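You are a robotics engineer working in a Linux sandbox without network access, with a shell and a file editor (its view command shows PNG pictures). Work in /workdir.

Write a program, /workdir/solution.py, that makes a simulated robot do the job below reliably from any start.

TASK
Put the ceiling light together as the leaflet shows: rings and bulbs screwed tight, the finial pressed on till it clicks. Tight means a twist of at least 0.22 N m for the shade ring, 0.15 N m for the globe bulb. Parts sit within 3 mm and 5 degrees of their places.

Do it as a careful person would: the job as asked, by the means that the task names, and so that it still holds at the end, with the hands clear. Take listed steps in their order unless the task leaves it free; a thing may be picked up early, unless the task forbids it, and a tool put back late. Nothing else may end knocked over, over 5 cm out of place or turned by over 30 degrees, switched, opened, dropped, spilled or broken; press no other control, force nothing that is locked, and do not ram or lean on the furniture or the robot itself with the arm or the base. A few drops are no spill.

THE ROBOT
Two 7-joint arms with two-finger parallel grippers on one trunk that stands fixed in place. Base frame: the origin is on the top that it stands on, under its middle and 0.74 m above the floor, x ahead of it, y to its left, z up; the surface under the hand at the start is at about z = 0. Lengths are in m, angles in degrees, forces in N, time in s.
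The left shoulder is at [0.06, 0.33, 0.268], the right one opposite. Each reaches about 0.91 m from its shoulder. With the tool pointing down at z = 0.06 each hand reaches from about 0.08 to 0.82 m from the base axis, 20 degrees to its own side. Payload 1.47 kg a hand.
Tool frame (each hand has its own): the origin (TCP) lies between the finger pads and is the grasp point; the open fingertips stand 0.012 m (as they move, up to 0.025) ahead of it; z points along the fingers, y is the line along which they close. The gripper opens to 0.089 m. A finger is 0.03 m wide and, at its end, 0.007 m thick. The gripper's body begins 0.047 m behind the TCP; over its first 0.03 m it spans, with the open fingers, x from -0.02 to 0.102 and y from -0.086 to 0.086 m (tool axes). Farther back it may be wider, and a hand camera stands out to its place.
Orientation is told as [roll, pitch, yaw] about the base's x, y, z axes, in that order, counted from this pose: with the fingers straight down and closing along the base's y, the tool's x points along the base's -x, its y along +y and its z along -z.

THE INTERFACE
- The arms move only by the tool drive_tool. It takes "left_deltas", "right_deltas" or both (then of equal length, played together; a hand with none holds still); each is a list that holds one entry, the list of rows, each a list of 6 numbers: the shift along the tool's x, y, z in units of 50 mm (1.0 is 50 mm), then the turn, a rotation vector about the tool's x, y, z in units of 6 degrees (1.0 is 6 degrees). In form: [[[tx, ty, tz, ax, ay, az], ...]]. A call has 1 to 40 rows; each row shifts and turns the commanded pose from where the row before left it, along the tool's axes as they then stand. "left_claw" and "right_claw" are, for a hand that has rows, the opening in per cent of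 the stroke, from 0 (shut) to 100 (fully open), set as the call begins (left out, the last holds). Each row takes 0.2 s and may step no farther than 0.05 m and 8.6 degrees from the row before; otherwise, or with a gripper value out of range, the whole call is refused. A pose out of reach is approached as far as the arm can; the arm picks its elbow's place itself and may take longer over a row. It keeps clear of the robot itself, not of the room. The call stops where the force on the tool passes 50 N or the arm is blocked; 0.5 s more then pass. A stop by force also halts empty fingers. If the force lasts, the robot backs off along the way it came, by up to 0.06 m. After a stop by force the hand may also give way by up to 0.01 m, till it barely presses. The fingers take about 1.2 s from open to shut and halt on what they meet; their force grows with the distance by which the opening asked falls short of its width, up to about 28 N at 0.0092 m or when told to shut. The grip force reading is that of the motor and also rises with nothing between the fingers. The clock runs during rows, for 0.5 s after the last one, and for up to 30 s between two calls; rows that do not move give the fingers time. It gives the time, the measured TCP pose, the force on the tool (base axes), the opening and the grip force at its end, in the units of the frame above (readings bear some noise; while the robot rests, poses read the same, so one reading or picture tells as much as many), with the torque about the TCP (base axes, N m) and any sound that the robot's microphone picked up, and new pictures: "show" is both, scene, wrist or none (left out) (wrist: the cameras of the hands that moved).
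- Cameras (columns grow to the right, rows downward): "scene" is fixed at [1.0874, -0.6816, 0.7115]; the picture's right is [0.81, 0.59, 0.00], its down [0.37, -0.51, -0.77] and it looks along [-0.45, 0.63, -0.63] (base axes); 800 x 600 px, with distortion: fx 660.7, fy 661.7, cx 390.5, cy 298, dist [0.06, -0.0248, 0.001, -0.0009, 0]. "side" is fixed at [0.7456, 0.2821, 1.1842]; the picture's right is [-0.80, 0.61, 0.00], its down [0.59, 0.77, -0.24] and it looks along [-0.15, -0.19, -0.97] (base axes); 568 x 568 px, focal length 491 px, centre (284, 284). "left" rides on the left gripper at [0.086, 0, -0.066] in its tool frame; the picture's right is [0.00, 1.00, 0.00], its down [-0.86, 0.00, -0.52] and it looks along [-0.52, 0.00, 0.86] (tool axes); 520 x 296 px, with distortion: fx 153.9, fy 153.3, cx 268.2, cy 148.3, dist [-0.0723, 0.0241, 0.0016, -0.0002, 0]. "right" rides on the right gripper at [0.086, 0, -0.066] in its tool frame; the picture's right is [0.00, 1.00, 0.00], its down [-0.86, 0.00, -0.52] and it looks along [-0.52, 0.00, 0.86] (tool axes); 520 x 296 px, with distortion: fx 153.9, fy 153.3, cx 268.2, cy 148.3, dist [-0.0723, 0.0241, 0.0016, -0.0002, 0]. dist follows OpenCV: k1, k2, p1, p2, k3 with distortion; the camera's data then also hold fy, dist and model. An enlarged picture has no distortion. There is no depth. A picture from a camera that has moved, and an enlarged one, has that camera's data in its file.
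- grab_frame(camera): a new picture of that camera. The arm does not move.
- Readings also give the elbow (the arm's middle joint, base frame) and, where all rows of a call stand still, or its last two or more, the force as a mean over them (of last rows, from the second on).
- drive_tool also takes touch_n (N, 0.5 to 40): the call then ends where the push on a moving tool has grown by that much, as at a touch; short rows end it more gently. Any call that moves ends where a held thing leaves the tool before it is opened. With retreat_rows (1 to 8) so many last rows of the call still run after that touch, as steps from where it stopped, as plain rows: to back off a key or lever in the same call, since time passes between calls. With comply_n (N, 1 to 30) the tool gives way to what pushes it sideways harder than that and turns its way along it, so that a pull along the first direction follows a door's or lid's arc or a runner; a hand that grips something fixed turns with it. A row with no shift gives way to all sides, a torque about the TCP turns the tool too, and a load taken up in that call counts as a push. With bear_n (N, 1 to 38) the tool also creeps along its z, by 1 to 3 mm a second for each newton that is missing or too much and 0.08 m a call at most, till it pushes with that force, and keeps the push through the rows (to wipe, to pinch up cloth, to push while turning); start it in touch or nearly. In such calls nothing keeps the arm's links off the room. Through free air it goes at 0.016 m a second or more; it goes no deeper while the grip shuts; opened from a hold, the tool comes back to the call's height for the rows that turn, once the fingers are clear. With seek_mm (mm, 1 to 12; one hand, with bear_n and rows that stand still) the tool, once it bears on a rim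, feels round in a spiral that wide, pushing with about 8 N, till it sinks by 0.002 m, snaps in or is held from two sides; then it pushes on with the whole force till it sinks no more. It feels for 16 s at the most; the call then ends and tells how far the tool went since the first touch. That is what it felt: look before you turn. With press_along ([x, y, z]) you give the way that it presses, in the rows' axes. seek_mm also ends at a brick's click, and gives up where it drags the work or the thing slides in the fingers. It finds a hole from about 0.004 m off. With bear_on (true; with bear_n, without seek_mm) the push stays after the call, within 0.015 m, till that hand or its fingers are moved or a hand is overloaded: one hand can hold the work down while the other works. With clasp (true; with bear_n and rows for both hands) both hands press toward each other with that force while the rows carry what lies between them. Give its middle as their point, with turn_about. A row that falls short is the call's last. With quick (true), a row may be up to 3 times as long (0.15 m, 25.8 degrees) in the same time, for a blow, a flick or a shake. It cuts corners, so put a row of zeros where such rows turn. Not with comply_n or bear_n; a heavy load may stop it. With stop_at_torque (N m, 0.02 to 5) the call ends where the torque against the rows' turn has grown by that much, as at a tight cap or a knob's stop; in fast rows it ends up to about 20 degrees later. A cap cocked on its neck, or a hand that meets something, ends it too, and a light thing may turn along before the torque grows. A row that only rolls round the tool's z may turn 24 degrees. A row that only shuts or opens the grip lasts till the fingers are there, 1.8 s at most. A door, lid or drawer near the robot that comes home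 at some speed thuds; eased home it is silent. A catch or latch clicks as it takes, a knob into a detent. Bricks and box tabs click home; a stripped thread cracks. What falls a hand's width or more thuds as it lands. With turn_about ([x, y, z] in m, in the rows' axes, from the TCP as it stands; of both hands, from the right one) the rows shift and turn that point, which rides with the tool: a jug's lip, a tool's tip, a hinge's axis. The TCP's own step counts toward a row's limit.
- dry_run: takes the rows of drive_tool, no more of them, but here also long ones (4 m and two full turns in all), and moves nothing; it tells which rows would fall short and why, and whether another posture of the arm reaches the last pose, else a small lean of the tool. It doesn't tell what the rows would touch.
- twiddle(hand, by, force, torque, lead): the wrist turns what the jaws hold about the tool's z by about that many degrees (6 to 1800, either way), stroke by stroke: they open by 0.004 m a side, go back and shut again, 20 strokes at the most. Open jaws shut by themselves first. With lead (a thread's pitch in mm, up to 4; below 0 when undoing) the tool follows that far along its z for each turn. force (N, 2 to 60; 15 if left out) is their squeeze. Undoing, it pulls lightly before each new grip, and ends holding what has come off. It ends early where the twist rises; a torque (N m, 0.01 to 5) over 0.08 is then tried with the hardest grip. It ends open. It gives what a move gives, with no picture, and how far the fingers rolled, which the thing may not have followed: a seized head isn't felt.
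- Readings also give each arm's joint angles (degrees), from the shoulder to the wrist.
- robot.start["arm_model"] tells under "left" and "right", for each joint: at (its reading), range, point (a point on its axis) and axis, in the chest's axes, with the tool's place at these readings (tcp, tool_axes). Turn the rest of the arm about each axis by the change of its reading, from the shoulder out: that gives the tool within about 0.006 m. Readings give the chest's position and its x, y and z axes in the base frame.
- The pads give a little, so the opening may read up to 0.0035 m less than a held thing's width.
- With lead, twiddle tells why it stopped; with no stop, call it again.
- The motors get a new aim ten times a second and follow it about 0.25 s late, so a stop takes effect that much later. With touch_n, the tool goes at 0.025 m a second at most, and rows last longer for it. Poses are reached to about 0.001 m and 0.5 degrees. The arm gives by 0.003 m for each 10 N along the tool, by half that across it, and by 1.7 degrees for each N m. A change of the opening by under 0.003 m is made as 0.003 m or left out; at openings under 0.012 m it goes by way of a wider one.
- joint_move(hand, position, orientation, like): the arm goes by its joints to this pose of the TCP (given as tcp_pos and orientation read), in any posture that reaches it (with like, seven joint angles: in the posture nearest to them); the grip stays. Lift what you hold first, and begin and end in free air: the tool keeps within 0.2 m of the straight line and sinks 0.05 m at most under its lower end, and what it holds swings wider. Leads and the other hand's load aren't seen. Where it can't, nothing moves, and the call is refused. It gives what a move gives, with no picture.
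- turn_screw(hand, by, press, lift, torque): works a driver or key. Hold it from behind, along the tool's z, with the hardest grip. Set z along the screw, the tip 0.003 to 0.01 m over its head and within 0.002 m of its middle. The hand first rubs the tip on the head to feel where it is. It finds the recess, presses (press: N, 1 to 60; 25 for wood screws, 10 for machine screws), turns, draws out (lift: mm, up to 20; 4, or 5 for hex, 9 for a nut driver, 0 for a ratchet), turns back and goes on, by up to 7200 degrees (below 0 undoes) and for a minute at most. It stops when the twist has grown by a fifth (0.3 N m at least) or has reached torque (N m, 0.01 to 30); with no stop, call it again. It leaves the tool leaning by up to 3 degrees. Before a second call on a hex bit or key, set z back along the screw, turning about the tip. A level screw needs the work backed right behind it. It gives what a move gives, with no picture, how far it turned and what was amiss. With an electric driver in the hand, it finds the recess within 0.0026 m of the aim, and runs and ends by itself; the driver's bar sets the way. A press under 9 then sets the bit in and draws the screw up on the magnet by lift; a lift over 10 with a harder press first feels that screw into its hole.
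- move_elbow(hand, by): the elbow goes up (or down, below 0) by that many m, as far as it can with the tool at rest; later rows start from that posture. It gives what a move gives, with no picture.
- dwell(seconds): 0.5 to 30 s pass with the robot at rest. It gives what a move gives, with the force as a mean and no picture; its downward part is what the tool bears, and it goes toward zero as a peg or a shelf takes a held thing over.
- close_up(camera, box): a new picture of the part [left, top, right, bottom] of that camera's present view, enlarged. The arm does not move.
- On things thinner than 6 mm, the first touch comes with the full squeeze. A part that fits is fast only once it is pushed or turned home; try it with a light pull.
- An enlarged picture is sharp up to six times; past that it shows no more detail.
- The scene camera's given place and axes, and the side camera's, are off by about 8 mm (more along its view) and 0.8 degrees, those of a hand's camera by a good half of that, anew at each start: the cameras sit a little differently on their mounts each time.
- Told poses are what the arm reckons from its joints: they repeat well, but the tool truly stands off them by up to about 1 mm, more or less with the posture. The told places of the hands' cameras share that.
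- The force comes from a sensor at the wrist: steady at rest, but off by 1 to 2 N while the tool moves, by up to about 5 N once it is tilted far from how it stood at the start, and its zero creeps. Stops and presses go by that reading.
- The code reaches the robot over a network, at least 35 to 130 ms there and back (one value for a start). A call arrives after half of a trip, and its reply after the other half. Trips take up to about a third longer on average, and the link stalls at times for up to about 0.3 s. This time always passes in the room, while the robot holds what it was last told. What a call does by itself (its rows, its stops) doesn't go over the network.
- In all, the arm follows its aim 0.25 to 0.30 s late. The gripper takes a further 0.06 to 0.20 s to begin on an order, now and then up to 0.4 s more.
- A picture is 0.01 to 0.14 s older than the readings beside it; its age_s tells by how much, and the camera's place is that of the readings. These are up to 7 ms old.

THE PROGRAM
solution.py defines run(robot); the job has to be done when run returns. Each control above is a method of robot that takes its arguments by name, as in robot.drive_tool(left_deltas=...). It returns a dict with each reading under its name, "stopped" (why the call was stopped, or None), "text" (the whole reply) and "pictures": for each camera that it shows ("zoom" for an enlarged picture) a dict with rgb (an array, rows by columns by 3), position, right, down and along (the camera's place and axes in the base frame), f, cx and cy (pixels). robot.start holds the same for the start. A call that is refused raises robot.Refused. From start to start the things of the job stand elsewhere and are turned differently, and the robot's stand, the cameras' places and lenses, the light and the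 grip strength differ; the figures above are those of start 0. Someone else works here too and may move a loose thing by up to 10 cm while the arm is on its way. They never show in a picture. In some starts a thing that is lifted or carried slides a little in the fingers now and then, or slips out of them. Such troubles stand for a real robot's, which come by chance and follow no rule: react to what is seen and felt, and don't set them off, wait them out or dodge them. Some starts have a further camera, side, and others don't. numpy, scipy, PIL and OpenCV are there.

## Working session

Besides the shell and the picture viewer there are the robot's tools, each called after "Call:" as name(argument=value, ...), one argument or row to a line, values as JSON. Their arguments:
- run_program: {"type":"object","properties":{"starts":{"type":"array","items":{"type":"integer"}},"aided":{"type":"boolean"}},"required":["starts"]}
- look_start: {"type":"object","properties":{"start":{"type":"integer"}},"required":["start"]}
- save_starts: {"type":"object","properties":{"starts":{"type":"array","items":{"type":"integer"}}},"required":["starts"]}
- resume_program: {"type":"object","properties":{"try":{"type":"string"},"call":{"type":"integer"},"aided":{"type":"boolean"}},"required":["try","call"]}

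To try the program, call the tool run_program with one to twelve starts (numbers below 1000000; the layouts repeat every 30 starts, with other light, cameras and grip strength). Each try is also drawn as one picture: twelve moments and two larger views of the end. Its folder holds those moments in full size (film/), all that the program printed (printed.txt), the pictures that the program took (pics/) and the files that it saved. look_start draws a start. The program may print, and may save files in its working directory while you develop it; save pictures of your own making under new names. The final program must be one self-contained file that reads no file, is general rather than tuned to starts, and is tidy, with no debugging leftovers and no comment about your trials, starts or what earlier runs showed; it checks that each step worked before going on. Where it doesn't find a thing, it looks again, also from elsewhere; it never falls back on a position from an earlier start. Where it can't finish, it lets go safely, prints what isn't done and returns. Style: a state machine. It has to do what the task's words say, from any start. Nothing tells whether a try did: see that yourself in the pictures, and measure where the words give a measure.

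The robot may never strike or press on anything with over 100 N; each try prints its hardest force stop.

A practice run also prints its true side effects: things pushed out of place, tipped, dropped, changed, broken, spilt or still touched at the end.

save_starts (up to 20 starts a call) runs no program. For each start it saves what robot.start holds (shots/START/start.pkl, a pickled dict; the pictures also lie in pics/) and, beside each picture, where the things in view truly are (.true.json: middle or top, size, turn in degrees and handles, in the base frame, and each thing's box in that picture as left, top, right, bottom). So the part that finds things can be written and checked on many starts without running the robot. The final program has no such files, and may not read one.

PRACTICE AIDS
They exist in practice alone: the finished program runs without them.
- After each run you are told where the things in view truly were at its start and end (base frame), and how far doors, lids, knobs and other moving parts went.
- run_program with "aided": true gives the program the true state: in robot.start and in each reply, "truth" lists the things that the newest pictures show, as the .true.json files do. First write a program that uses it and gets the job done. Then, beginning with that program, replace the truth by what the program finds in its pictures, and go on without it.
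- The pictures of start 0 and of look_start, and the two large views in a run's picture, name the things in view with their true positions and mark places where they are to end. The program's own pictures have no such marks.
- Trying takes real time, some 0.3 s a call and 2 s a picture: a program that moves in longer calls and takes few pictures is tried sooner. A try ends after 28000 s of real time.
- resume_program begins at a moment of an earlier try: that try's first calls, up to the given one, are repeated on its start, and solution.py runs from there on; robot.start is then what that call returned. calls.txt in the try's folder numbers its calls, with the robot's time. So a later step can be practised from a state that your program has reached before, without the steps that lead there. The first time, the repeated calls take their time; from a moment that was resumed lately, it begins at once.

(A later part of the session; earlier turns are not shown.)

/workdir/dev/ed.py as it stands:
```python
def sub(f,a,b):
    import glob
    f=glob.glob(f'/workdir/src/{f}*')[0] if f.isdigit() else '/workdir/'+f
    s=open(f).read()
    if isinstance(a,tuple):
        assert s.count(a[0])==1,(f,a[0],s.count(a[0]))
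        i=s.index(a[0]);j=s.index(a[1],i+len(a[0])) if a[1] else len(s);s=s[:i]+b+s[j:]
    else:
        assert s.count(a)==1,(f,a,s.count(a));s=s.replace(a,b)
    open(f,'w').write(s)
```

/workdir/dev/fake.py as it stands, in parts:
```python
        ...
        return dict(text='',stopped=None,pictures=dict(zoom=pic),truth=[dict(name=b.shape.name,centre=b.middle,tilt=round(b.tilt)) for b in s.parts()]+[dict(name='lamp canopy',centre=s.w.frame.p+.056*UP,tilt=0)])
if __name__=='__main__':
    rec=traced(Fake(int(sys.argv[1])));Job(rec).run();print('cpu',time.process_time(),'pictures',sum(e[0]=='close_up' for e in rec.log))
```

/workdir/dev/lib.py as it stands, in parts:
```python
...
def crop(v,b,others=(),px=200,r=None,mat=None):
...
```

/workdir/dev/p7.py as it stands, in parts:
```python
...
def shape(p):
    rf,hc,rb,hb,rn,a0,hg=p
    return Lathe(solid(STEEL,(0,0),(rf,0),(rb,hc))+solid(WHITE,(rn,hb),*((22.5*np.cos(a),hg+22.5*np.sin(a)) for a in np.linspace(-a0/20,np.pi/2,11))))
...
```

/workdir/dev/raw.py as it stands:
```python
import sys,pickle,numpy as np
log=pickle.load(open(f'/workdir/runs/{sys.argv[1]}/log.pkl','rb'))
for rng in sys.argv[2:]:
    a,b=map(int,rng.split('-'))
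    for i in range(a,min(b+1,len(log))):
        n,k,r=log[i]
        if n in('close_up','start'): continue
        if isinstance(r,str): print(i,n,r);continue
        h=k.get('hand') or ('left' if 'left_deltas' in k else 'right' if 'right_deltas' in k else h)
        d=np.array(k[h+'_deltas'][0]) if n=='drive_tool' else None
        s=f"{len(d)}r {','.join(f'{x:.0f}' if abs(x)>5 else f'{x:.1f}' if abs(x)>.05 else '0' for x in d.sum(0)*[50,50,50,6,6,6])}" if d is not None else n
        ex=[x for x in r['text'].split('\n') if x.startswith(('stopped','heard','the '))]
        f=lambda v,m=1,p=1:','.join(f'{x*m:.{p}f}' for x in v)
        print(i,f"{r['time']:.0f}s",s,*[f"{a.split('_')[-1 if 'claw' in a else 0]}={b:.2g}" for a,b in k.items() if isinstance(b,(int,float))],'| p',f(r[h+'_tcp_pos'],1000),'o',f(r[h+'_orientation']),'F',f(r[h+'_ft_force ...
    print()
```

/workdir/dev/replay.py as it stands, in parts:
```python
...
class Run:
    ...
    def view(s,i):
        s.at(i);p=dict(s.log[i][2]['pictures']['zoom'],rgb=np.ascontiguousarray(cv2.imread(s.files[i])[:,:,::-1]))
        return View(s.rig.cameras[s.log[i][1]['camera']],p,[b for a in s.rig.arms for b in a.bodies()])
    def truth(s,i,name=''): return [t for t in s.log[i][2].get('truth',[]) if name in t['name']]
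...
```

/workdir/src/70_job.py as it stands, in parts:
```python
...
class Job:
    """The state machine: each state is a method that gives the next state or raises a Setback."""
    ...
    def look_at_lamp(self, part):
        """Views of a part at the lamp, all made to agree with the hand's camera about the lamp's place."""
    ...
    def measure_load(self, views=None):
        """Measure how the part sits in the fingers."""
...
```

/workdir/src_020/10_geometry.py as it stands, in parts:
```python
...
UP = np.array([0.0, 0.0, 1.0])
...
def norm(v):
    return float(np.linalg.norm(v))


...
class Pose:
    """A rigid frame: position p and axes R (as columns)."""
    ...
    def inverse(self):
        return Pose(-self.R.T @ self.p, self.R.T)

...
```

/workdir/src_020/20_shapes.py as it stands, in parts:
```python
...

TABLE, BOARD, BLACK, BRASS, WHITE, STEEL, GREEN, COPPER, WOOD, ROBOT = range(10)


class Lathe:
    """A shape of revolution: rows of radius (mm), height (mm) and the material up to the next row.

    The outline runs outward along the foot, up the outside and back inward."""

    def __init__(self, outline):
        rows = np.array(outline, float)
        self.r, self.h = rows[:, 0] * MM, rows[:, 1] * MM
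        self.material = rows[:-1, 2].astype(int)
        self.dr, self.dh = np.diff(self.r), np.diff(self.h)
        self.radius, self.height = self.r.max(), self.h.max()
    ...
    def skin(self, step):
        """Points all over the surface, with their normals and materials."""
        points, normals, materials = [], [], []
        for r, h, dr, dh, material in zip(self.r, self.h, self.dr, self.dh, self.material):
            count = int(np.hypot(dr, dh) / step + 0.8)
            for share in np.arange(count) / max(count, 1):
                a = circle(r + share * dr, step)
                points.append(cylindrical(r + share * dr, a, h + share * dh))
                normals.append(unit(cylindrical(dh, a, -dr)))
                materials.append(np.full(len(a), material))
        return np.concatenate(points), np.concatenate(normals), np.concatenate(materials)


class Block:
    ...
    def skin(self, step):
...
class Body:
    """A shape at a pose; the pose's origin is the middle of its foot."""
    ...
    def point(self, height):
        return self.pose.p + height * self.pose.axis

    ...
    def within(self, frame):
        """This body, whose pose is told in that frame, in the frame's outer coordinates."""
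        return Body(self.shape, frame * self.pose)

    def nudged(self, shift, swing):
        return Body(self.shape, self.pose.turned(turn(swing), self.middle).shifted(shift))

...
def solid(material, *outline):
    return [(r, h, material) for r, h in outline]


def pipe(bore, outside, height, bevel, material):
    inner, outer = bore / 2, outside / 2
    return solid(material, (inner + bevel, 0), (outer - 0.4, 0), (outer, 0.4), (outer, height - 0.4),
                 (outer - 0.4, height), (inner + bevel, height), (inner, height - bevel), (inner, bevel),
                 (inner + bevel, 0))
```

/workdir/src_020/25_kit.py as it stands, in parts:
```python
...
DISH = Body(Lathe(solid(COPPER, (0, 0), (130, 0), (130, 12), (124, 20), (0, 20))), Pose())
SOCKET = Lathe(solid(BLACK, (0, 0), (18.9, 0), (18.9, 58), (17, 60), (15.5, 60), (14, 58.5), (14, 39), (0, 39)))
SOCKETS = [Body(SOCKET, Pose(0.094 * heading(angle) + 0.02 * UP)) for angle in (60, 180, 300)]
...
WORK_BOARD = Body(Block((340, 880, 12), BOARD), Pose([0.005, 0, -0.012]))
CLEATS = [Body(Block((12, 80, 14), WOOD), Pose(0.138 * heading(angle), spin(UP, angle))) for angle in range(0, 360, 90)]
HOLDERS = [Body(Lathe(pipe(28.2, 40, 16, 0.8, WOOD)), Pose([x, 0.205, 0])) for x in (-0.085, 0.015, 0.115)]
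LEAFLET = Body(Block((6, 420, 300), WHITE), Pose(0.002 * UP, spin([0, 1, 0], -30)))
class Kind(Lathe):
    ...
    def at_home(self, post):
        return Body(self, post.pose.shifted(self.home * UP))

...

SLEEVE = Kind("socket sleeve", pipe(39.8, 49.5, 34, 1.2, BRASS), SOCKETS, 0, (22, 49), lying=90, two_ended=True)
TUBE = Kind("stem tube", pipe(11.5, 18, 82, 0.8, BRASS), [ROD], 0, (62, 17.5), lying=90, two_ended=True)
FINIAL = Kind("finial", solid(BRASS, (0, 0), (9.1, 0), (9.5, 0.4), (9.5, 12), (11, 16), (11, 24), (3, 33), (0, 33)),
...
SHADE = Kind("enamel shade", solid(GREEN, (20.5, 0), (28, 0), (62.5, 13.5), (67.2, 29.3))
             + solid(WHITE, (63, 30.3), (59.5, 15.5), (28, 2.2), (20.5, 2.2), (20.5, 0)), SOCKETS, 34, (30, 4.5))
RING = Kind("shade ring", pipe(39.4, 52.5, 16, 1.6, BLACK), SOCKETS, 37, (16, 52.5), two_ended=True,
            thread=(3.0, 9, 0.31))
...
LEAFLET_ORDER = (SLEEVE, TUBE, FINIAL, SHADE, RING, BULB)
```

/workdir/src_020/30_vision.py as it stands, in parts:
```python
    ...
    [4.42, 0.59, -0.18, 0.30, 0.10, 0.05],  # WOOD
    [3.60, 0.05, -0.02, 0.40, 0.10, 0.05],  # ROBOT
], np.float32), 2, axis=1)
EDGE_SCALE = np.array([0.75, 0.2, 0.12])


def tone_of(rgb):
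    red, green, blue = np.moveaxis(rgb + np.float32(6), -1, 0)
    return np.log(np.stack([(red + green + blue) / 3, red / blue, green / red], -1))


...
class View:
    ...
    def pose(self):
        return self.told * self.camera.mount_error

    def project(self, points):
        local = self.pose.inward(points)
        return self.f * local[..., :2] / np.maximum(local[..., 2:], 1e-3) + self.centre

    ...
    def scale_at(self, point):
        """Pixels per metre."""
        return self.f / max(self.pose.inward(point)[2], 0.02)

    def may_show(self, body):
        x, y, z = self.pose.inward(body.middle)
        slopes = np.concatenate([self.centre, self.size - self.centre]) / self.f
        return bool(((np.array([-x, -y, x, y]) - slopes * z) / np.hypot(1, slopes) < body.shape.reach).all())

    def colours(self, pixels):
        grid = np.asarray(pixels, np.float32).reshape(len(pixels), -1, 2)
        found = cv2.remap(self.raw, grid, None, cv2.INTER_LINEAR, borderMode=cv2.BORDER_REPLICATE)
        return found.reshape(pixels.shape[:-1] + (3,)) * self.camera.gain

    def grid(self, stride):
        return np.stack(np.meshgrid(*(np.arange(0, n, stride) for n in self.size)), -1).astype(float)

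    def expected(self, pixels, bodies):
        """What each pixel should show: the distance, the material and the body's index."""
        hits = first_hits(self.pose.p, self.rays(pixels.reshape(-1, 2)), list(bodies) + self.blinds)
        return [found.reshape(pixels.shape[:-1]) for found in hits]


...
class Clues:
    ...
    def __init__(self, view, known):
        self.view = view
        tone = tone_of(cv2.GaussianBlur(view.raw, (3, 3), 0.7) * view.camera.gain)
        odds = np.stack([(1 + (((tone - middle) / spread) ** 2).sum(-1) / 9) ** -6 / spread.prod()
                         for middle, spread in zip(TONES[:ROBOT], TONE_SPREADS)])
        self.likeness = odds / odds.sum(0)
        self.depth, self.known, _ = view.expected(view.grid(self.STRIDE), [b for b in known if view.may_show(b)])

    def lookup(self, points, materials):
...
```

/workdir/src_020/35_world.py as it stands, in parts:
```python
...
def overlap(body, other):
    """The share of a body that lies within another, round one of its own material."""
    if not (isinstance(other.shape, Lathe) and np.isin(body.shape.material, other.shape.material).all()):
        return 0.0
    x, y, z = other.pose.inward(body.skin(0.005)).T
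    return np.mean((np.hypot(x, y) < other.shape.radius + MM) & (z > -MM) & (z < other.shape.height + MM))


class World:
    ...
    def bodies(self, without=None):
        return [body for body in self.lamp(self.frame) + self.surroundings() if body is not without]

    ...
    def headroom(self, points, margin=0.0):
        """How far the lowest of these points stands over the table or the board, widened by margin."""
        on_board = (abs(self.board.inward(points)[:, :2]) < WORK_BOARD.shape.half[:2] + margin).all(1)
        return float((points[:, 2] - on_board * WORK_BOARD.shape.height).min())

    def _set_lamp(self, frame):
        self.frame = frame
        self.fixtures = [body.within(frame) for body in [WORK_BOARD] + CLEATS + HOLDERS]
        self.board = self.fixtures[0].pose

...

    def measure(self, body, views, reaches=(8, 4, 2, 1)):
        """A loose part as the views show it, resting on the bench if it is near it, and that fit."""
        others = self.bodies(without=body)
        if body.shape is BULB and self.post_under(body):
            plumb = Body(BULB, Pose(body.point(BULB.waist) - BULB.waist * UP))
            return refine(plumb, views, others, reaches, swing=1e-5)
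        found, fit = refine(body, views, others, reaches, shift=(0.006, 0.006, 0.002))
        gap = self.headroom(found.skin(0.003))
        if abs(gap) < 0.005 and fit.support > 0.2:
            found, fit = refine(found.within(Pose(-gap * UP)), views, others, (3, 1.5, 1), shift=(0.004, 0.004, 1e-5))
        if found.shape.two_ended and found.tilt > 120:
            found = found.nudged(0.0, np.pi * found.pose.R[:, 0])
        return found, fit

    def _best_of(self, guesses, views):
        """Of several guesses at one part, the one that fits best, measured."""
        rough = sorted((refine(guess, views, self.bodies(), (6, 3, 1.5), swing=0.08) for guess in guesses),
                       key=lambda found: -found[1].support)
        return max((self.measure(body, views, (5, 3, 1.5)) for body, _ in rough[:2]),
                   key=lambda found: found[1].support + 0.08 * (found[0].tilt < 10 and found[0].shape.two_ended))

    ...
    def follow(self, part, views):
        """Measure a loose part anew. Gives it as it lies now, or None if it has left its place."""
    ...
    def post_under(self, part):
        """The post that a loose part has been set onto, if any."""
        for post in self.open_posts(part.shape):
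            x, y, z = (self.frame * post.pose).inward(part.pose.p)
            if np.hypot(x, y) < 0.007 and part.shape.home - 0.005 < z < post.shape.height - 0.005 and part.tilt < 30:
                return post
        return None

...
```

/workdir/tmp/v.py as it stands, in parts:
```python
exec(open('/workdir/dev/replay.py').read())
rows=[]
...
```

```bash
cd /workdir && cat > dev/bench.py <<'E'
"""bench.py [kind-word ...] [what ...] [-v]"""
exec(open('/workdir/dev/replay.py').read())
if os.environ.get('PATCH'): exec(open(os.environ['PATCH']).read())
cv2.setNumThreads(1)
K={k.name:k for k in LEAFLET_ORDER};args=sys.argv[1:]
def body(s): return Body(K[s[0]],Pose(s[1],s[2]))
def setup(r,c):
    j=Job(r);j.rig=r.rig;w=j.world;w._set_lamp(Pose(*c['board'])*WORK_BOARD.pose.inverse());w.frame=Pose(*c['frame'])
    w.loose=[body(b) for b in c['loose']];w.leaflet=[Body(LEAFLET.shape,Pose(*b)) for b in c['leaflet']]
    w.fitted={(K[k],K[k].posts[p]):K[k].at_home(K[k].posts[p]) for k,p in c['fitted']}
    for n,(p,R,g) in c['cams'].items(): r.rig.cameras[n].mount_error=Pose(p,R);r.rig.cameras[n].gain=g
    V=[r.view(i) for i in c['ids'][::-1]][::-1];part=body(c['part']);j.kind=part.shape;j.arm=r.rig.arms[V[0].camera.name=='right']
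    it=iter(V);r.rig.look_at=lambda *a:next(it);return j,w,V,part
def one(r,c):
    global refine
    j,w,V,part=setup(r,c);what=c['what'];fits={};raw=refine
    def refine(*a,**k):
        b,f=raw(*a,**k);fits[tuple(np.round(b.middle,6))]=f;return b,f
    try:
        if what=='follow': w.loose.append(part);V[0].slack=1e-5;b=w.follow(part,V)
        elif what=='check': V=j.look_at_lamp(part);b,f=w.measure(part,V)
        else: j.load=part.within(j.arm.pose.inverse());j.measure_load(j.look_at_lamp(part) if what=='over' else None);b=j.load.within(j.arm.pose)
    except Setback: b=None
    refine=raw
    ts=[t for i in c['ids'] for t in r.truth(i,part.shape.name)];t=min(ts,key=lambda t:norm(part.middle-t['centre']),default=None)
    if what=='follow' and w.post_under(part): what='regrip'
    gone=t is None or norm(part.middle-t['centre'])>.02
    o=dict(run=r.d[14:-1],id=c['ids'][0],what=what,kind=part.shape.name.split()[-1],gone=gone,found=b is not None,e=np.zeros(3),dt=0,sup=0,tilt=t and t['tilt'])
    if b is not None: o['sup']=getattr(fits.get(tuple(np.round(b.middle,6))),'support',-1)
    if b is not None and not gone:
        o['e']=(b.middle-t['centre'])*1000;o['dt']=b.tilt-(min(t['tilt'],180-t['tilt']) if part.shape.two_ended else t['tilt'])
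        can=[t for i in c['ids'] for t in r.truth(i,'canopy')]
        if what in('over','check') and can: o['e']-=(w.frame.p-can[0]['centre'])*[1000,1000,0]
    return o,(w,V,b or part)
def wanted(c):
    ws=[a for a in args if a in('follow','load','over','check')];ks=[a for a in args if a in('sleeve','tube','finial','shade','ring','bulb')]
    return (not ws or c['what'] in ws) and (not ks or c['part'][0].split()[-1] in ks)
def work(f):
    r=Run(f[19:-4]);return [one(r,c)[0] for c in pickle.load(open(f,'rb')) if wanted(c)]
def picture(specs,px=200):
    ims=[]
    for run,i in specs:
        r=Run(run);c=[c for c in pickle.load(open(f'/workdir/tmp/cases_{run}.pkl','rb')) if c['ids'][0]==i][0];o,(w,V,b)=one(r,c)
        for v in V[:2]:
            ims.append(crop(v,b,w.bodies(without=b),px));cv2.putText(ims[-1],f"{run[9:]}#{i} {o['what']} s{o['sup']:.2f} t{b.tilt:.0f}/{o['tilt']}",(2,12),0,.4,(0,255,255))
    ims+=[0*ims[0]]*(-len(ims)%6);cv2.imwrite('/workdir/tmp/a.png',np.vstack([np.hstack(ims[k:k+6]) for k in range(0,len(ims),6)]))
if __name__=='__main__':
    if args[:1]==['pic']: picture([(a.split(':')[0].replace('_','_start'),int(a.split(':')[1])) for a in args[1:]]);sys.exit()
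    import multiprocessing
    O=sum(multiprocessing.Pool(2).map(work,sorted(glob.glob(f"/workdir/tmp/cases_{os.environ.get('RUN','')}*.pkl")),1),[])
    for k,wh in sorted({(o['kind'],o['what']) for o in O}):
        G=[o for o in O if (o['kind'],o['what'])==(k,wh)];F=[o for o in G if o['found'] and not o['gone']]
        xy,z,dt,s=(np.array([f(o) for o in F]) for f in (lambda o:norm(o['e'][:2]),lambda o:abs(o['e'][2]),lambda o:abs(o['dt']),lambda o:o['sup']))
        tag=lambda o:f"{o['run'].replace('start','')}:{o['id']}"
        bad=[tag(o)+('miss' if not o['found'] else f"FALSE{o['sup']:.2f}") for o in G if o['found']==o['gone']]+[tag(o) for o in F if norm(o['e'][:2])>3.5 or abs(o['e'][2])>4 or abs(o['dt'])>(5 if wh in('check','regrip') else 8)]*('-v' in args)
        print(f'{k:6} {wh:6} n{len(G):<3} xy {np.median(xy):.1f}/{xy.max():.1f} z {np.median(z):.1f}/{z.max():.1f} t {np.median(dt):.1f}/{dt.max():.0f} s {np.median(s):.2f}/{s.min():.2f}',*bad[:7])
E
export OMP_NUM_THREADS=1; time python3 dev/bench.py -v | tee tmp/bench0.txt
```

```text
bulb   check  n41  xy 0.9/2.2 z 0.5/3.0 t 0.0/0 s 0.80/0.59
bulb   follow n58  xy 2.0/3.9 z 0.4/1.7 t 0.5/11 s 0.86/0.68 020_5:430 020_6:422 020_6:425 020_6:483 020_6:486 020_7:457 020_7:460
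bulb   load   n41  xy 1.3/3.1 z 1.2/2.2 t 0.4/5 s 0.78/0.33 020_8:617miss 020_8:619miss
bulb   over   n45  xy 0.8/2.2 z 1.1/2.4 t 0.5/3 s 0.77/0.39
bulb   regrip n34  xy 0.8/2.2 z 1.3/2.8 t 0.0/0 s 0.74/0.64
finial check  n31  xy 0.6/4.8 z 2.2/6.3 t 2.5/27 s 0.58/0.10 020_6:155 020_6:160 020_7:179 020_7:184 020_7:188 020_7:206 020_7:210
finial follow n20  xy 1.6/3.3 z 0.5/1.4 t 1.3/41 s 0.80/0.67 020_6:136 020_6:167
finial load   n16  xy 3.4/5.4 z 1.0/2.2 t 1.7/7 s 0.80/0.69 020_4:205 020_4:208 020_4:212 020_4:215 020_4:219 020_4:222 020_4:226
finial over   n9   xy 0.5/1.6 z 0.6/2.2 t 0.9/3 s 0.76/0.51
ring   check  n28  xy 0.8/3.0 z 0.6/6.6 t 0.4/21 s 0.63/0.24 020_1:368 020_1:372 020_9:406 020_9:410
ring   follow n53  xy 1.2/6.4 z 0.2/6.4 t 0.7/18 s 0.55/0.39 020_4:339miss 020_7:309 020_8:298 020_9:328 020_9:379 020_9:382
ring   load   n24  xy 1.1/3.0 z 1.0/1.8 t 0.6/1 s 0.81/0.59
ring   over   n27  xy 0.8/2.0 z 0.4/1.6 t 0.4/10 s 0.70/0.38 020_9:437miss 020_1:395
ring   regrip n9   xy 2.0/2.9 z 2.4/4.5 t 7.1/9 s 0.41/0.36 020_1:380miss 020_9:421miss 020_1:389 020_1:392 020_9:418 020_9:431 020_9:434
shade  check  n24  xy 0.6/1.6 z 0.6/1.6 t 0.4/2 s 0.71/0.54
shade  follow n53  xy 1.0/2.5 z 0.6/0.9 t 0.6/1 s 0.65/0.48
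shade  load   n25  xy 0.8/2.0 z 1.5/2.6 t 0.5/1 s 0.65/0.49
shade  over   n24  xy 0.6/1.3 z 1.2/2.5 t 0.4/1 s 0.67/0.51
sleeve check  n30  xy 0.6/3.6 z 0.3/2.1 t 0.8/10 s 0.65/0.44 020_14:54 020_14:138 020_4:120 020_7:77
sleeve follow n65  xy 1.1/13.6 z 0.1/9.8 t 0.3/11 s 0.82/0.45 020_14:149 020_14:156 020_14:159 020_7:88 020_7:91
sleeve load   n32  xy 0.8/3.6 z 1.6/3.4 t 0.2/5 s 0.89/0.55 020_4:141
sleeve over   n29  xy 0.5/1.3 z 1.4/2.2 t 0.4/1 s 0.87/0.64
sleeve regrip n5   xy 2.2/8.7 z 1.9/2.4 t 7.8/19 s 0.65/0.51 020_14:61 020_14:64 020_14:146 020_4:134 020_4:137
tube   check  n8   xy 0.5/0.8 z 0.2/0.8 t 0.2/0 s 0.85/0.72
tube   follow n17  xy 1.1/1.7 z 0.0/5.5 t 0.1/1 s 0.94/0.80 020_6:111
tube   load   n8   xy 1.4/2.3 z 0.4/2.0 t 0.7/1 s 0.90/0.78
tube   over   n8   xy 0.8/1.8 z 1.0/1.4 t 0.7/1 s 0.91/0.84
real	1m20.054s
user	2m34.252s
sys	0m1.086s
```

```bash
cd /workdir && python3 - <<'E'
exec(open('dev/ed.py').read())
sub('20','''TABLE, BOARD, BLACK, BRASS, WHITE, STEEL, GREEN, COPPER, WOOD, ROBOT = range(10)
''','''TABLE, BOARD, BLACK, BRASS, WHITE, STEEL, GREEN, COPPER, WOOD, ROBOT, LIT_BLACK, LIT_BRASS = range(12)
UNLIT = np.array([*range(LIT_BLACK), BLACK, BRASS])
''')
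sub('20','''materials.append(np.full(len(a), material))''','''materials.append(np.full(len(a), UNLIT[material]))''')
sub('20',('def pipe(',None),'''def pipe(bore, outside, height, bevel, material, top):
    inner, outer = bore / 2, outside / 2
    return (solid(material, (inner + bevel, 0), (outer - 0.4, 0), (outer, 0.4))
            + solid(top, (outer, height - 0.4), (outer - 0.4, height), (inner + bevel, height))
            + solid(material, (inner, height - bevel), (inner, bevel), (inner + bevel, 0)))


''')
sub('25','0.8, WOOD)','0.8, WOOD, WOOD)')
sub('25','''pipe(39.8, 49.5, 34, 1.2, BRASS), SOCKETS, 0, (22, 49), lying=90, two_ended=True)''','''pipe(39.8, 49.5, 34, 1.2, BRASS, LIT_BRASS), SOCKETS, 0, (22, 49), lying=90,
              two_ended=True)''')
sub('25','0.8, BRASS)','0.8, BRASS, BRASS)')
sub('25','1.6, BLACK)','1.6, BLACK, LIT_BLACK)')
sub('30','''        self.depth, self.known, _ = view.expected(view.grid(self.STRIDE), [b for b in known if view.may_show(b)])
''','''        self.depth, material, _ = view.expected(view.grid(self.STRIDE), [b for b in known if view.may_show(b)])
        self.known = UNLIT[material]
''')
sub('35','''np.isin(body.shape.material, other.shape.material)''','''np.isin(UNLIT[body.shape.material], other.shape.material)''')
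E
export OMP_NUM_THREADS=1; python3 dev/bench.py ring sleeve -v; python3 dev/bench.py pic 020_4:339 020_9:328 020_1:368 020_9:406 020_9:418 020_14:138 020_7:91 020_6:155 020_6:160 020_7:179 020_7:188 020_7:206
```

```text
multiprocessing.pool.RemoteTraceback: 
"""
Traceback (most recent call last):
  File "/workdir/dev/bench.py", line 39, in work
    r=Run(f[19:-4]);return [one(r,c)[0] for c in pickle.load(open(f,'rb')) if wanted(c)]
                            ~~~^^^^^
  File "/workdir/dev/bench.py", line 20, in one
    if what=='follow': w.loose.append(part);V[0].slack=1e-5;b=w.follow(part,V)
                                                              ~~~~~~~~^^^^^^^^
  File "/workdir/src/35_world.py", line 178, in follow
    found = [self.measure(part, views)]
             ~~~~~~~~~~~~^^^^^^^^^^^^^
  File "/workdir/src/35_world.py", line 129, in measure
    found, fit = refine(body, views, others, reaches, shift=(0.006, 0.006, 0.002))
                 ~~~~~~^^^^^^^^^^^^^^^^^^^^^^^^^^^^^^^^^^^^^^^^^^^^^^^^^^^^^^^^^^^
  File "/workdir/dev/bench.py", line 18, in refine
    b,f=raw(*a,**k);fits[tuple(np.round(b.middle,6))]=f;return b,f
        ~~~^^^^^^^^
  File "/workdir/src/30_vision.py", line 193, in refine
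    fit = fit_edges(lambda x: [body.nudged(x[:3], body.pose.R[:, :2] @ x[3:])],
  File "/workdir/src/30_vision.py", line 168, in fit_edges
    edges += [(v, k, Edges(view, body, seen[:k] + seen[k + 1:] + around[v], reach))
                     ~~~~~^^^^^^^^^^^^^^^^^^^^^^^^^^^^^^^^^^^^^^^^^^^^^^^^^^^^^^^^
  File "/workdir/src/30_vision.py", line 109, in __init__
    contrast = (TONES[material[1]] - TONES[material[0]]) / EDGE_SCALE
                ~~~~~^^^^^^^^^^^^^
IndexError: index 11 is out of bounds for axis 0 with size 10
"""

The above exception was the direct cause of the following exception:

Traceback (most recent call last):
  File "/workdir/dev/bench.py", line 50, in <module>
    O=sum(multiprocessing.Pool(2).map(work,sorted(glob.glob(f"/workdir/tmp/cases_{os.environ.get('RUN','')}*.pkl")),1),[])
          ~~~~~~~~~~~~~~~~~~~~~~~~~~~^^^^^^^^^^^^^^^^^^^^^^^^^^^^^^^^^^^^^^^^^^^^^^^^^^^^^^^^^^^^^^^^^^^^^^^^^^^^^^^^^
IndexError: index 11 is out of bounds for axis 0 with size 10
Traceback (most recent call last):
  File "/workdir/dev/bench.py", line 48, in <module>
    if args[:1]==['pic']: picture([(a.split(':')[0].replace('_','_start'),int(a.split(':')[1])) for a in args[1:]]);sys.exit()
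                          ~~~~~~~^^^^^^^^^^^^^^^^^^^^^^^^^^^^^^^^^^^^^^^^^^^^^^^^^^^^^^^^^^^^^^^^^^^^^^^^^^^^^^^^^^
  File "/workdir/dev/bench.py", line 43, in picture
    r=Run(run);c=[c for c in pickle.load(open(f'/workdir/tmp/cases_{run}.pkl','rb')) if c['ids'][0]==i][0];o,(w,V,b)=one(r,c)
                                                                                                                     ~~~^^^^^
  File "/workdir/dev/bench.py", line 20, in one
    if what=='follow': w.loose.append(part);V[0].slack=1e-5;b=w.follow(part,V)
                                                              ~~~~~~~~^^^^^^^^
  File "/workdir/src/35_world.py", line 178, in follow
    found = [self.measure(part, views)]
             ~~~~~~~~~~~~^^^^^^^^^^^^^
  File "/workdir/src/35_world.py", line 129, in measure
    found, fit = refine(body, views, others, reaches, shift=(0.006, 0.006, 0.002))
                 ~~~~~~^^^^^^^^^^^^^^^^^^^^^^^^^^^^^^^^^^^^^^^^^^^^^^^^^^^^^^^^^^^
  File "/workdir/dev/bench.py", line 18, in refine
    b,f=raw(*a,**k);fits[tuple(np.round(b.middle,6))]=f;return b,f
        ~~~^^^^^^^^
  File "/workdir/src/30_vision.py", line 193, in refine
    fit = fit_edges(lambda x: [body.nudged(x[:3], body.pose.R[:, :2] @ x[3:])],
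  File "/workdir/src/30_vision.py", line 168, in fit_edges
    edges += [(v, k, Edges(view, body, seen[:k] + seen[k + 1:] + around[v], reach))
                     ~~~~~^^^^^^^^^^^^^^^^^^^^^^^^^^^^^^^^^^^^^^^^^^^^^^^^^^^^^^^^
  File "/workdir/src/30_vision.py", line 109, in __init__
    contrast = (TONES[material[1]] - TONES[material[0]]) / EDGE_SCALE
                ~~~~~^^^^^^^^^^^^^
IndexError: index 10 is out of bounds for axis 0 with size 10
```

View /workdir/tmp/a.png

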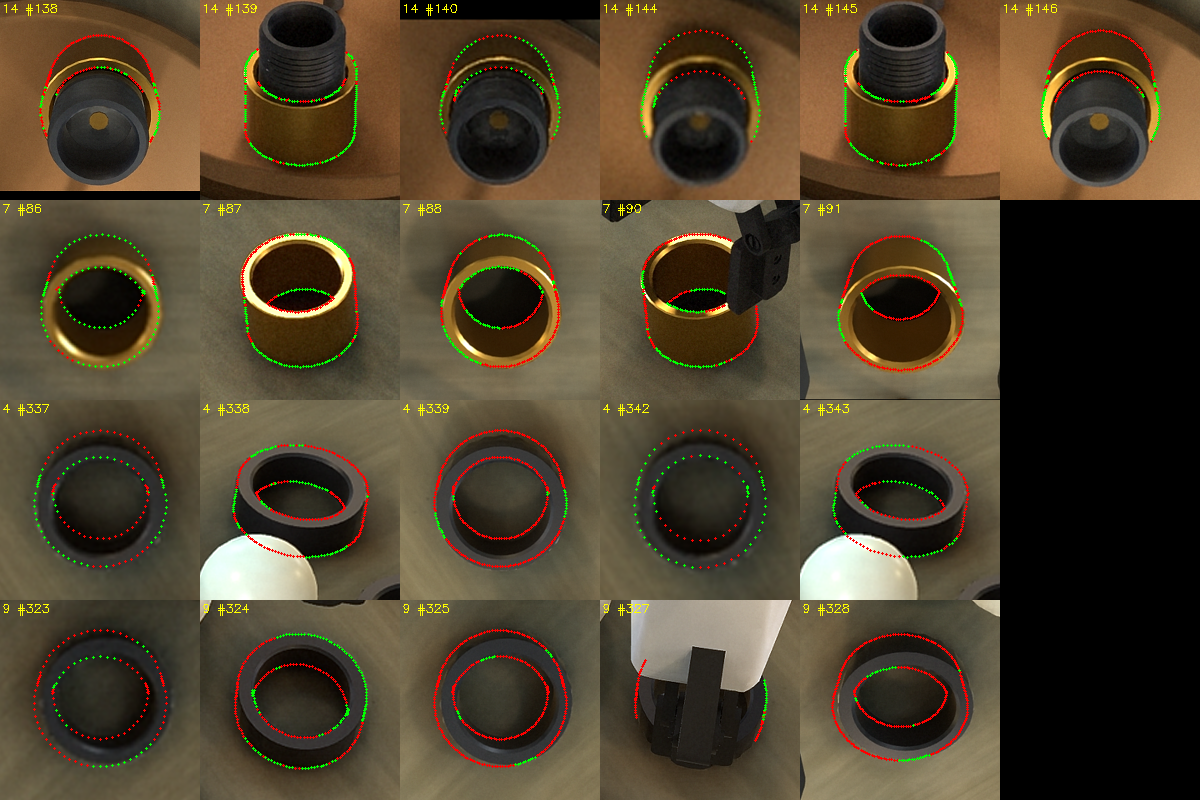

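```bash
cd /workdir && python3 - <<'E'
exec(open('dev/ed.py').read())
sub('30','''0.05],  # ROBOT
''','''0.05],  # ROBOT
    [3.98, 0.01, -0.02, 0.45, 0.14, 0.07],  # LIT_BLACK
    [4.70, 1.15, -0.28, 0.60, 0.28, 0.09],  # LIT_BRASS
''')
E
export OMP_NUM_THREADS=1; python3 dev/bench.py ring sleeve -v 2>&1 | tail -12; python3 dev/bench.py pic 020_4:339 020_9:328 020_1:368 020_9:406 020_9:418 020_14:138 020_7:91 020_6:155 020_6:160 020_7:179 020_7:188 020_7:206 2>&1 | tail -3
```

```text
ring   check  n28  xy 1.5/4.2 z 0.7/2.0 t 2.2/4 s 0.44/0.29 020_1:368miss 020_0:337 020_5:372 020_7:450
ring   follow n53  xy 1.4/2.9 z 0.2/2.8 t 0.6/6 s 0.67/0.48
ring   load   n24  xy 1.1/3.1 z 1.1/1.9 t 0.7/1 s 0.73/0.52
ring   over   n27  xy 0.8/3.0 z 0.6/2.0 t 0.3/9 s 0.57/0.30 020_9:437miss 020_1:395
ring   regrip n9   xy 1.4/3.4 z 0.8/4.6 t 0.6/7 s 0.63/0.36 020_1:389 020_9:453
sleeve check  n30  xy 0.5/0.9 z 0.2/0.7 t 0.3/1 s 0.62/0.54
sleeve follow n65  xy 1.1/3.8 z 0.1/7.1 t 0.3/11 s 0.80/0.48 020_14:156 020_7:91
sleeve load   n32  xy 0.8/1.5 z 1.2/2.1 t 0.4/1 s 0.81/0.64
sleeve over   n29  xy 0.5/1.0 z 1.0/1.9 t 0.4/1 s 0.83/0.77
sleeve regrip n5   xy 1.0/1.1 z 0.5/1.8 t 0.4/1 s 0.68/0.63
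```

View /workdir/tmp/a.png

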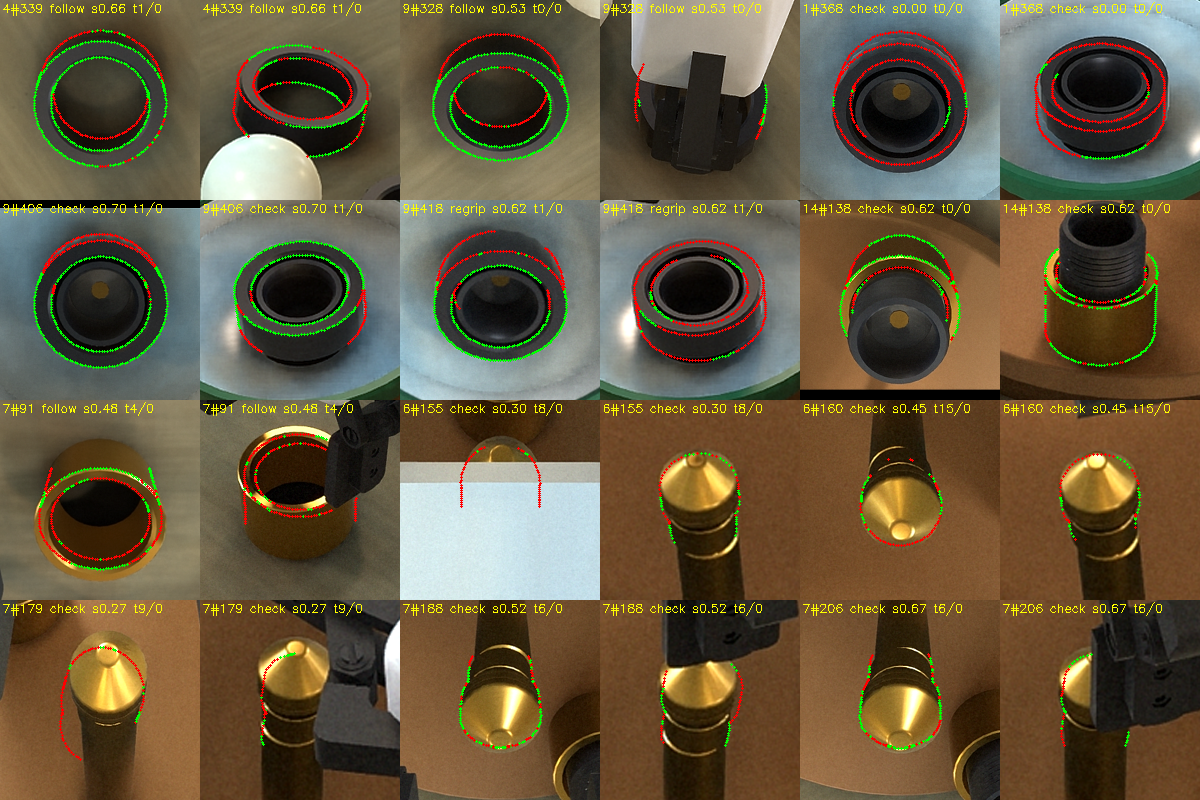

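```bash
cd /workdir && python3 - <<'E'
exec(open('dev/ed.py').read())
sub('35',('    def measure(self','    def _best_of('),'''    def _settle(self, guess, views, others, reaches, swing):
        """A part as the views show it, resting on the bench if it is near it, and that fit."""
        found, fit = refine(guess, views, others, reaches, (0.006, 0.006, 0.002), swing)
        gap = self.headroom(found.skin(0.003))
        if gap < 0.005 and fit.support > 0.2:
            found, fit = refine(found.within(Pose(-gap * UP)), views, others, (4, 2, 1), (0.004, 0.004, 1e-5), swing)
        if found.shape.two_ended and found.tilt > 120:
            found = found.nudged(0.0, np.pi * found.pose.R[:, 0])
        return found, fit

    def measure(self, body, views, reaches=(8, 4, 2, 1)):
        """Measure a part. One that stands roughly plumb is taken to be so, unless a tilt fits clearly better."""
        kind, others = body.shape, self.bodies(without=body)
        found = [self._settle(body, views, others, reaches, 0.25)]
        if body.tilt < 25:
            foot = body.point(kind.waist) - kind.waist * UP
            for lift in (0, 0.005, -0.005) if kind.pitch and self.post_under(body) else (0,):
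                found.append(self._settle(Body(kind, Pose(foot + lift * UP)), views, others, reaches[-3:], 1e-5))
        return max(found, key=lambda entry: entry[1].support - 0.1 * (entry is found[0]))

''')
E
export OMP_NUM_THREADS=1; python3 dev/bench.py -v 2>&1 | tail -28; python3 dev/raw.py 020_start1 362-367
```

```text
bulb   check  n41  xy 0.8/2.1 z 0.8/3.5 t 0.0/0 s 0.80/0.58 020_6:476miss
bulb   follow n58  xy 1.4/3.9 z 0.4/1.7 t 0.3/5 s 0.86/0.69 020_5:430 020_9:496 020_9:499
bulb   load   n41  xy 1.3/3.1 z 1.2/2.2 t 0.4/5 s 0.78/0.33 020_8:617miss 020_8:619miss
bulb   over   n45  xy 0.8/2.4 z 1.2/2.8 t 0.5/3 s 0.77/0.40
bulb   regrip n34  xy 1.0/3.6 z 1.7/5.2 t 0.0/1 s 0.75/0.64 020_5:459 020_8:552 020_9:523
finial check  n31  xy 0.5/3.6 z 2.2/4.0 t 0.0/15 s 0.58/0.25 020_6:160 020_7:206 020_7:210 020_9:177
finial follow n20  xy 1.4/3.2 z 0.6/1.3 t 1.3/41 s 0.81/0.68 020_6:136 020_6:167
finial load   n16  xy 3.4/5.4 z 1.0/2.2 t 1.7/7 s 0.80/0.69 020_4:205 020_4:208 020_4:212 020_4:215 020_4:219 020_4:222 020_4:226
finial over   n9   xy 0.5/1.6 z 0.3/2.2 t 0.8/1 s 0.76/0.51
ring   check  n28  xy 2.3/5.0 z 1.1/4.4 t 0.0/4 s 0.46/0.25 020_1:368miss 020_0:337 020_4:384 020_4:428 020_7:450 020_9:488
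ring   follow n53  xy 1.4/2.9 z 0.0/0.5 t 0.0/3 s 0.67/0.53
ring   load   n24  xy 1.1/3.1 z 1.1/1.9 t 0.7/1 s 0.73/0.52
ring   over   n27  xy 0.8/3.0 z 0.6/2.0 t 0.3/9 s 0.57/0.30 020_9:437miss 020_1:395
ring   regrip n9   xy 1.0/1.7 z 0.6/0.9 t 0.0/0 s 0.67/0.60
shade  check  n24  xy 0.5/1.1 z 0.6/1.3 t 0.0/0 s 0.67/0.45
shade  follow n53  xy 0.9/2.3 z 0.8/0.9 t 0.0/1 s 0.62/0.48
shade  load   n25  xy 0.8/2.0 z 1.5/2.6 t 0.5/1 s 0.65/0.49
shade  over   n24  xy 0.6/1.3 z 1.2/2.5 t 0.4/1 s 0.67/0.51
sleeve check  n30  xy 0.5/0.9 z 0.2/0.6 t 0.0/0 s 0.62/0.54
sleeve follow n65  xy 1.1/3.8 z 0.0/1.1 t 0.0/11 s 0.80/0.57 020_14:156
sleeve load   n32  xy 0.8/1.5 z 1.2/2.1 t 0.4/1 s 0.81/0.64
sleeve over   n29  xy 0.5/1.0 z 1.0/1.9 t 0.4/1 s 0.83/0.77
sleeve regrip n5   xy 1.0/1.1 z 0.4/1.7 t 0.0/0 s 0.67/0.61
tube   check  n8   xy 0.5/0.9 z 0.3/0.9 t 0.0/0 s 0.83/0.73
tube   follow n17  xy 1.1/1.7 z 0.0/0.0 t 0.0/0 s 0.94/0.87
tube   load   n8   xy 1.4/2.3 z 0.4/2.0 t 0.7/1 s 0.90/0.78
tube   over   n8   xy 0.8/1.6 z 1.0/1.4 t 0.7/1 s 0.90/0.84
363 527s 4r 0,-1.9,14,-0.2,1.1,0 | p 595.6,-101.7,125.4 o 0.5,0.9,-60.2 F -0.3,-0.5,-0.4 T 0.08,-0.05,-0.01 w 51.1
364 531s 18r -0.5,-0.2,31,0,0,0 touch=4 | p 596.1,-102.2,101.7 o 0.3,0.8,-60.2 F -1.2,-0.8,0.4 T -0.04,-0.10,0.00 w 51.1 stopped in row 15 .. the force on the tool changed by 
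365 532s 6r 0.2,0.1,-12,0,0,0 touch=8 | p 596.0,-102.1,101.7 o 0.4,0.8,-60.2 F 0.1,-0.9,0.0 T -0.08,-0.03,-0.01 w 51.1 stopped in row 3 (.. the force on the tool changed by 
366 533s 1r 0,0,0,0,0,0 claw=71 | p 596.0,-102.1,101.6 o 0.4,0.8,-60.2 F -0.6,0.3,0.0 T -0.05,-0.08,0.00 w 63.6
367 535s 7r 1.3,0.7,-94,0,0,0 | p 596.2,-101.6,195.6 o 0.4,0.8,-60.2 F -0.5,-0.2,0.0 T 0.03,-0.06,0.00 w 63.6
```

```bash
cd /workdir; export OMP_NUM_THREADS=1; awk '/#345\]/{n=1} n&&k++<14' runs/020_start1/printed.txt | cut -c1-150; python3 dev/bench.py pic 020_1:360 020_1:368 020_0:337 020_4:384 020_7:450 020_9:488 020_6:476 020_5:459 020_8:552 2>&1 | tail -3
```

```text
 [503s #345] choose
== PICK shade ring left [680.1 276.   20.2] tilt 0 cost 5.1 lean 0>0 yaw 135 open 0.072
 [503s #345] approach
   follow at [680.1 275.8  20.2] err [0.1 0.8 0.2] tilt 0.4/0 sup 0.68
   follow at [679.8 276.1  20.2] err [-0.2  1.1  0.2] tilt 0.7/0 sup 0.66
 [512s #354] grasp
 [519s #357] carry
   load [ 1.3 -0.9 11.7] slant 0.2 w 0.0511 at [680.2 276.4 179.9] err [1.2 0.4 0.9] tilt 0.6/0 sup 0.86
   register 0.58 yaw -0.4 at [547.9 -18.5  68.1] err [-1.1  1.5  0.1] tilt 0.0/0
   load [ 2.2 -0.5 12.5] slant 1.0 w 0.0511 at [595.8 -99.4 119.4] err [-1.2  0.6  0.4] tilt 1.1/1 sup 0.65
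 [527s #364] insert
     #364 {'touch_n': 4} z 0.1017 F [-1.2, -0.8, 0.4] Tz 0.0 w 0.0511 ['stopped in row 15 (left hand): the force on the tool changed by as much as was
     #365 {'touch_n': 8} z 0.1017 F [0.1, -0.9, 0.0] Tz -0.01 w 0.0511 ['stopped in row 3 (left hand): the force on the tool changed by as much as was
   inserted -4.9 lean 1>93 yaw -60 post [ 47.  -81.4]
```

View /workdir/tmp/a.png

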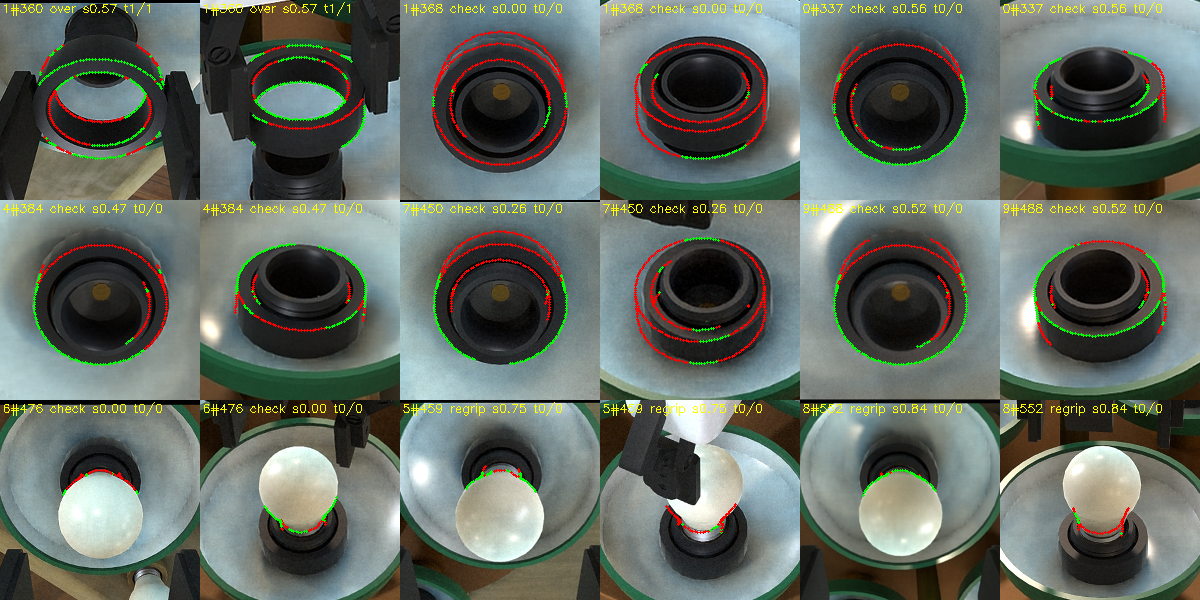

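```bash
cd /workdir && export OMP_NUM_THREADS=1; cat > tmp/v.py <<'E'
__name__='x';exec(open('/workdir/dev/bench.py').read())
for f in sorted(glob.glob('/workdir/tmp/cases_*.pkl')):
    r=Run(f[19:-4]);out=[]
    for c in [c for c in pickle.load(open(f,'rb')) if c['what']=='check' and 'bulb' in c['part'][0]][:3]:
        o,(w,V,b)=one(r,c)
        for v in V[:2]:
            cc=v.project(b.point(.0535));R=.0225*v.scale_at(b.point(.0535));a=np.linspace(0,6.28,60);d=np.c_[np.cos(a),np.sin(a)]
            _,m,own=v.expected(cc+1.18*R*d,[b]+w.bodies());ok=(m==WHITE)&(own!=0)
            if ok.sum()>10: out.append(np.c_[tone_of(v.colours(cc+.85*R*d))[ok]-tone_of(v.colours(cc+1.18*R*d))[ok],tone_of(v.colours(cc+1.18*R*d))[ok]])
    if out: o=np.concatenate(out);print(f[23:-4],np.median(o,0),np.percentile(o[:,:2],15,axis=0))
E
python3 tmp/v.py
```

```text
start0 [ 0.44  0.09 -0.05  4.75 -0.06  0.08] [ 0.07 -0.11]
start1 [ 0.51  0.11 -0.05  4.73 -0.09  0.1 ] [ 0.15 -0.12]
start4 [ 0.5   0.1  -0.05  4.71 -0.03  0.07] [ 0.14 -0.13]
start5 [ 0.43  0.13 -0.06  4.83 -0.13  0.11] [ 0.13 -0.05]
start6 [ 0.43  0.12 -0.06  4.7  -0.1   0.1 ] [ 0.21 -0.1 ]
start7 [ 0.52  0.12 -0.06  4.68 -0.07  0.09] [ 0.37 -0.18]
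start8 [ 0.54  0.11 -0.06  4.58 -0.01  0.07] [ 0.34 -0.06]
start9 [ 0.49  0.15 -0.08  4.68 -0.1   0.1 ] [ 0.14 -0.07]
```

```bash
cd /workdir && sed -i 's/UNLIT/PLAIN/g' src/*.py && python3 - <<'E'
exec(open('dev/ed.py').read())
sub('20',('TABLE, BOARD, BLACK','\n\nclass Lathe'),'''TABLE, BOARD, BLACK, BRASS, WHITE, STEEL, GREEN, COPPER, WOOD, ROBOT, LIT_BLACK, LIT_BRASS, DIM_WHITE = range(13)
PLAIN = np.array([*range(LIT_BLACK), BLACK, BRASS, WHITE])
''')
sub('30','''  # LIT_BRASS
''','''  # LIT_BRASS
    [4.75, -0.03, 0.07, 0.22, 0.13, 0.06],  # DIM_WHITE
''')
sub('25','solid(WHITE, (63, 30.3)','solid(DIM_WHITE, (63, 30.3)')
sub('25','''(20.5, 0)), SOCKETS, 34,''','''(20.5, 0)),
             SOCKETS, 34,''')
sub('25','''(18.9, 0), (18.9, 58), (17, 60), (15.5, 60), (14, 58.5), (14, 39), (0, 39)))''','''(18.9, 0)) + solid(LIT_BLACK, (18.9, 58), (17, 60), (15.5, 60))
               + solid(BLACK, (14, 58.5), (14, 39), (0, 39)))''')
sub('35','other.shape.material).all()):','PLAIN[other.shape.material]).all()):')
E
export OMP_NUM_THREADS=1; python3 dev/bench.py ring bulb shade -v 2>&1 | tail -28;  python3 dev/bench.py pic 020_1:368 020_0:337 020_4:384 020_7:450 020_9:488 020_6:476
```

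```text
bulb   check  n41  xy 0.8/1.3 z 1.1/2.0 t 0.0/0 s 0.81/0.63
bulb   follow n58  xy 1.4/3.9 z 0.4/1.7 t 0.3/5 s 0.86/0.69 020_5:430 020_9:496 020_9:499
bulb   load   n41  xy 1.5/3.1 z 1.2/2.2 t 0.4/5 s 0.75/0.34
bulb   over   n45  xy 0.7/2.1 z 1.2/2.7 t 0.4/3 s 0.79/0.40
bulb   regrip n34  xy 1.0/1.7 z 1.8/2.6 t 0.0/0 s 0.74/0.61
ring   check  n28  xy 1.3/3.6 z 1.2/2.7 t 0.0/0 s 0.53/0.33 020_0:380
ring   follow n53  xy 1.4/2.9 z 0.0/0.5 t 0.0/3 s 0.67/0.53
ring   load   n24  xy 1.1/3.1 z 1.1/1.9 t 0.7/1 s 0.73/0.52
ring   over   n27  xy 0.8/3.2 z 0.6/1.6 t 0.3/8 s 0.59/0.30 020_1:395
ring   regrip n9   xy 1.2/1.7 z 0.3/1.0 t 0.0/0 s 0.69/0.67
shade  check  n24  xy 0.5/1.1 z 0.6/1.5 t 0.0/0 s 0.68/0.45
shade  follow n53  xy 0.9/2.3 z 0.8/0.9 t 0.0/1 s 0.63/0.48
shade  load   n25  xy 0.8/2.0 z 1.6/2.6 t 0.5/1 s 0.66/0.49
shade  over   n24  xy 0.6/1.3 z 1.1/2.5 t 0.4/1 s 0.68/0.51
```

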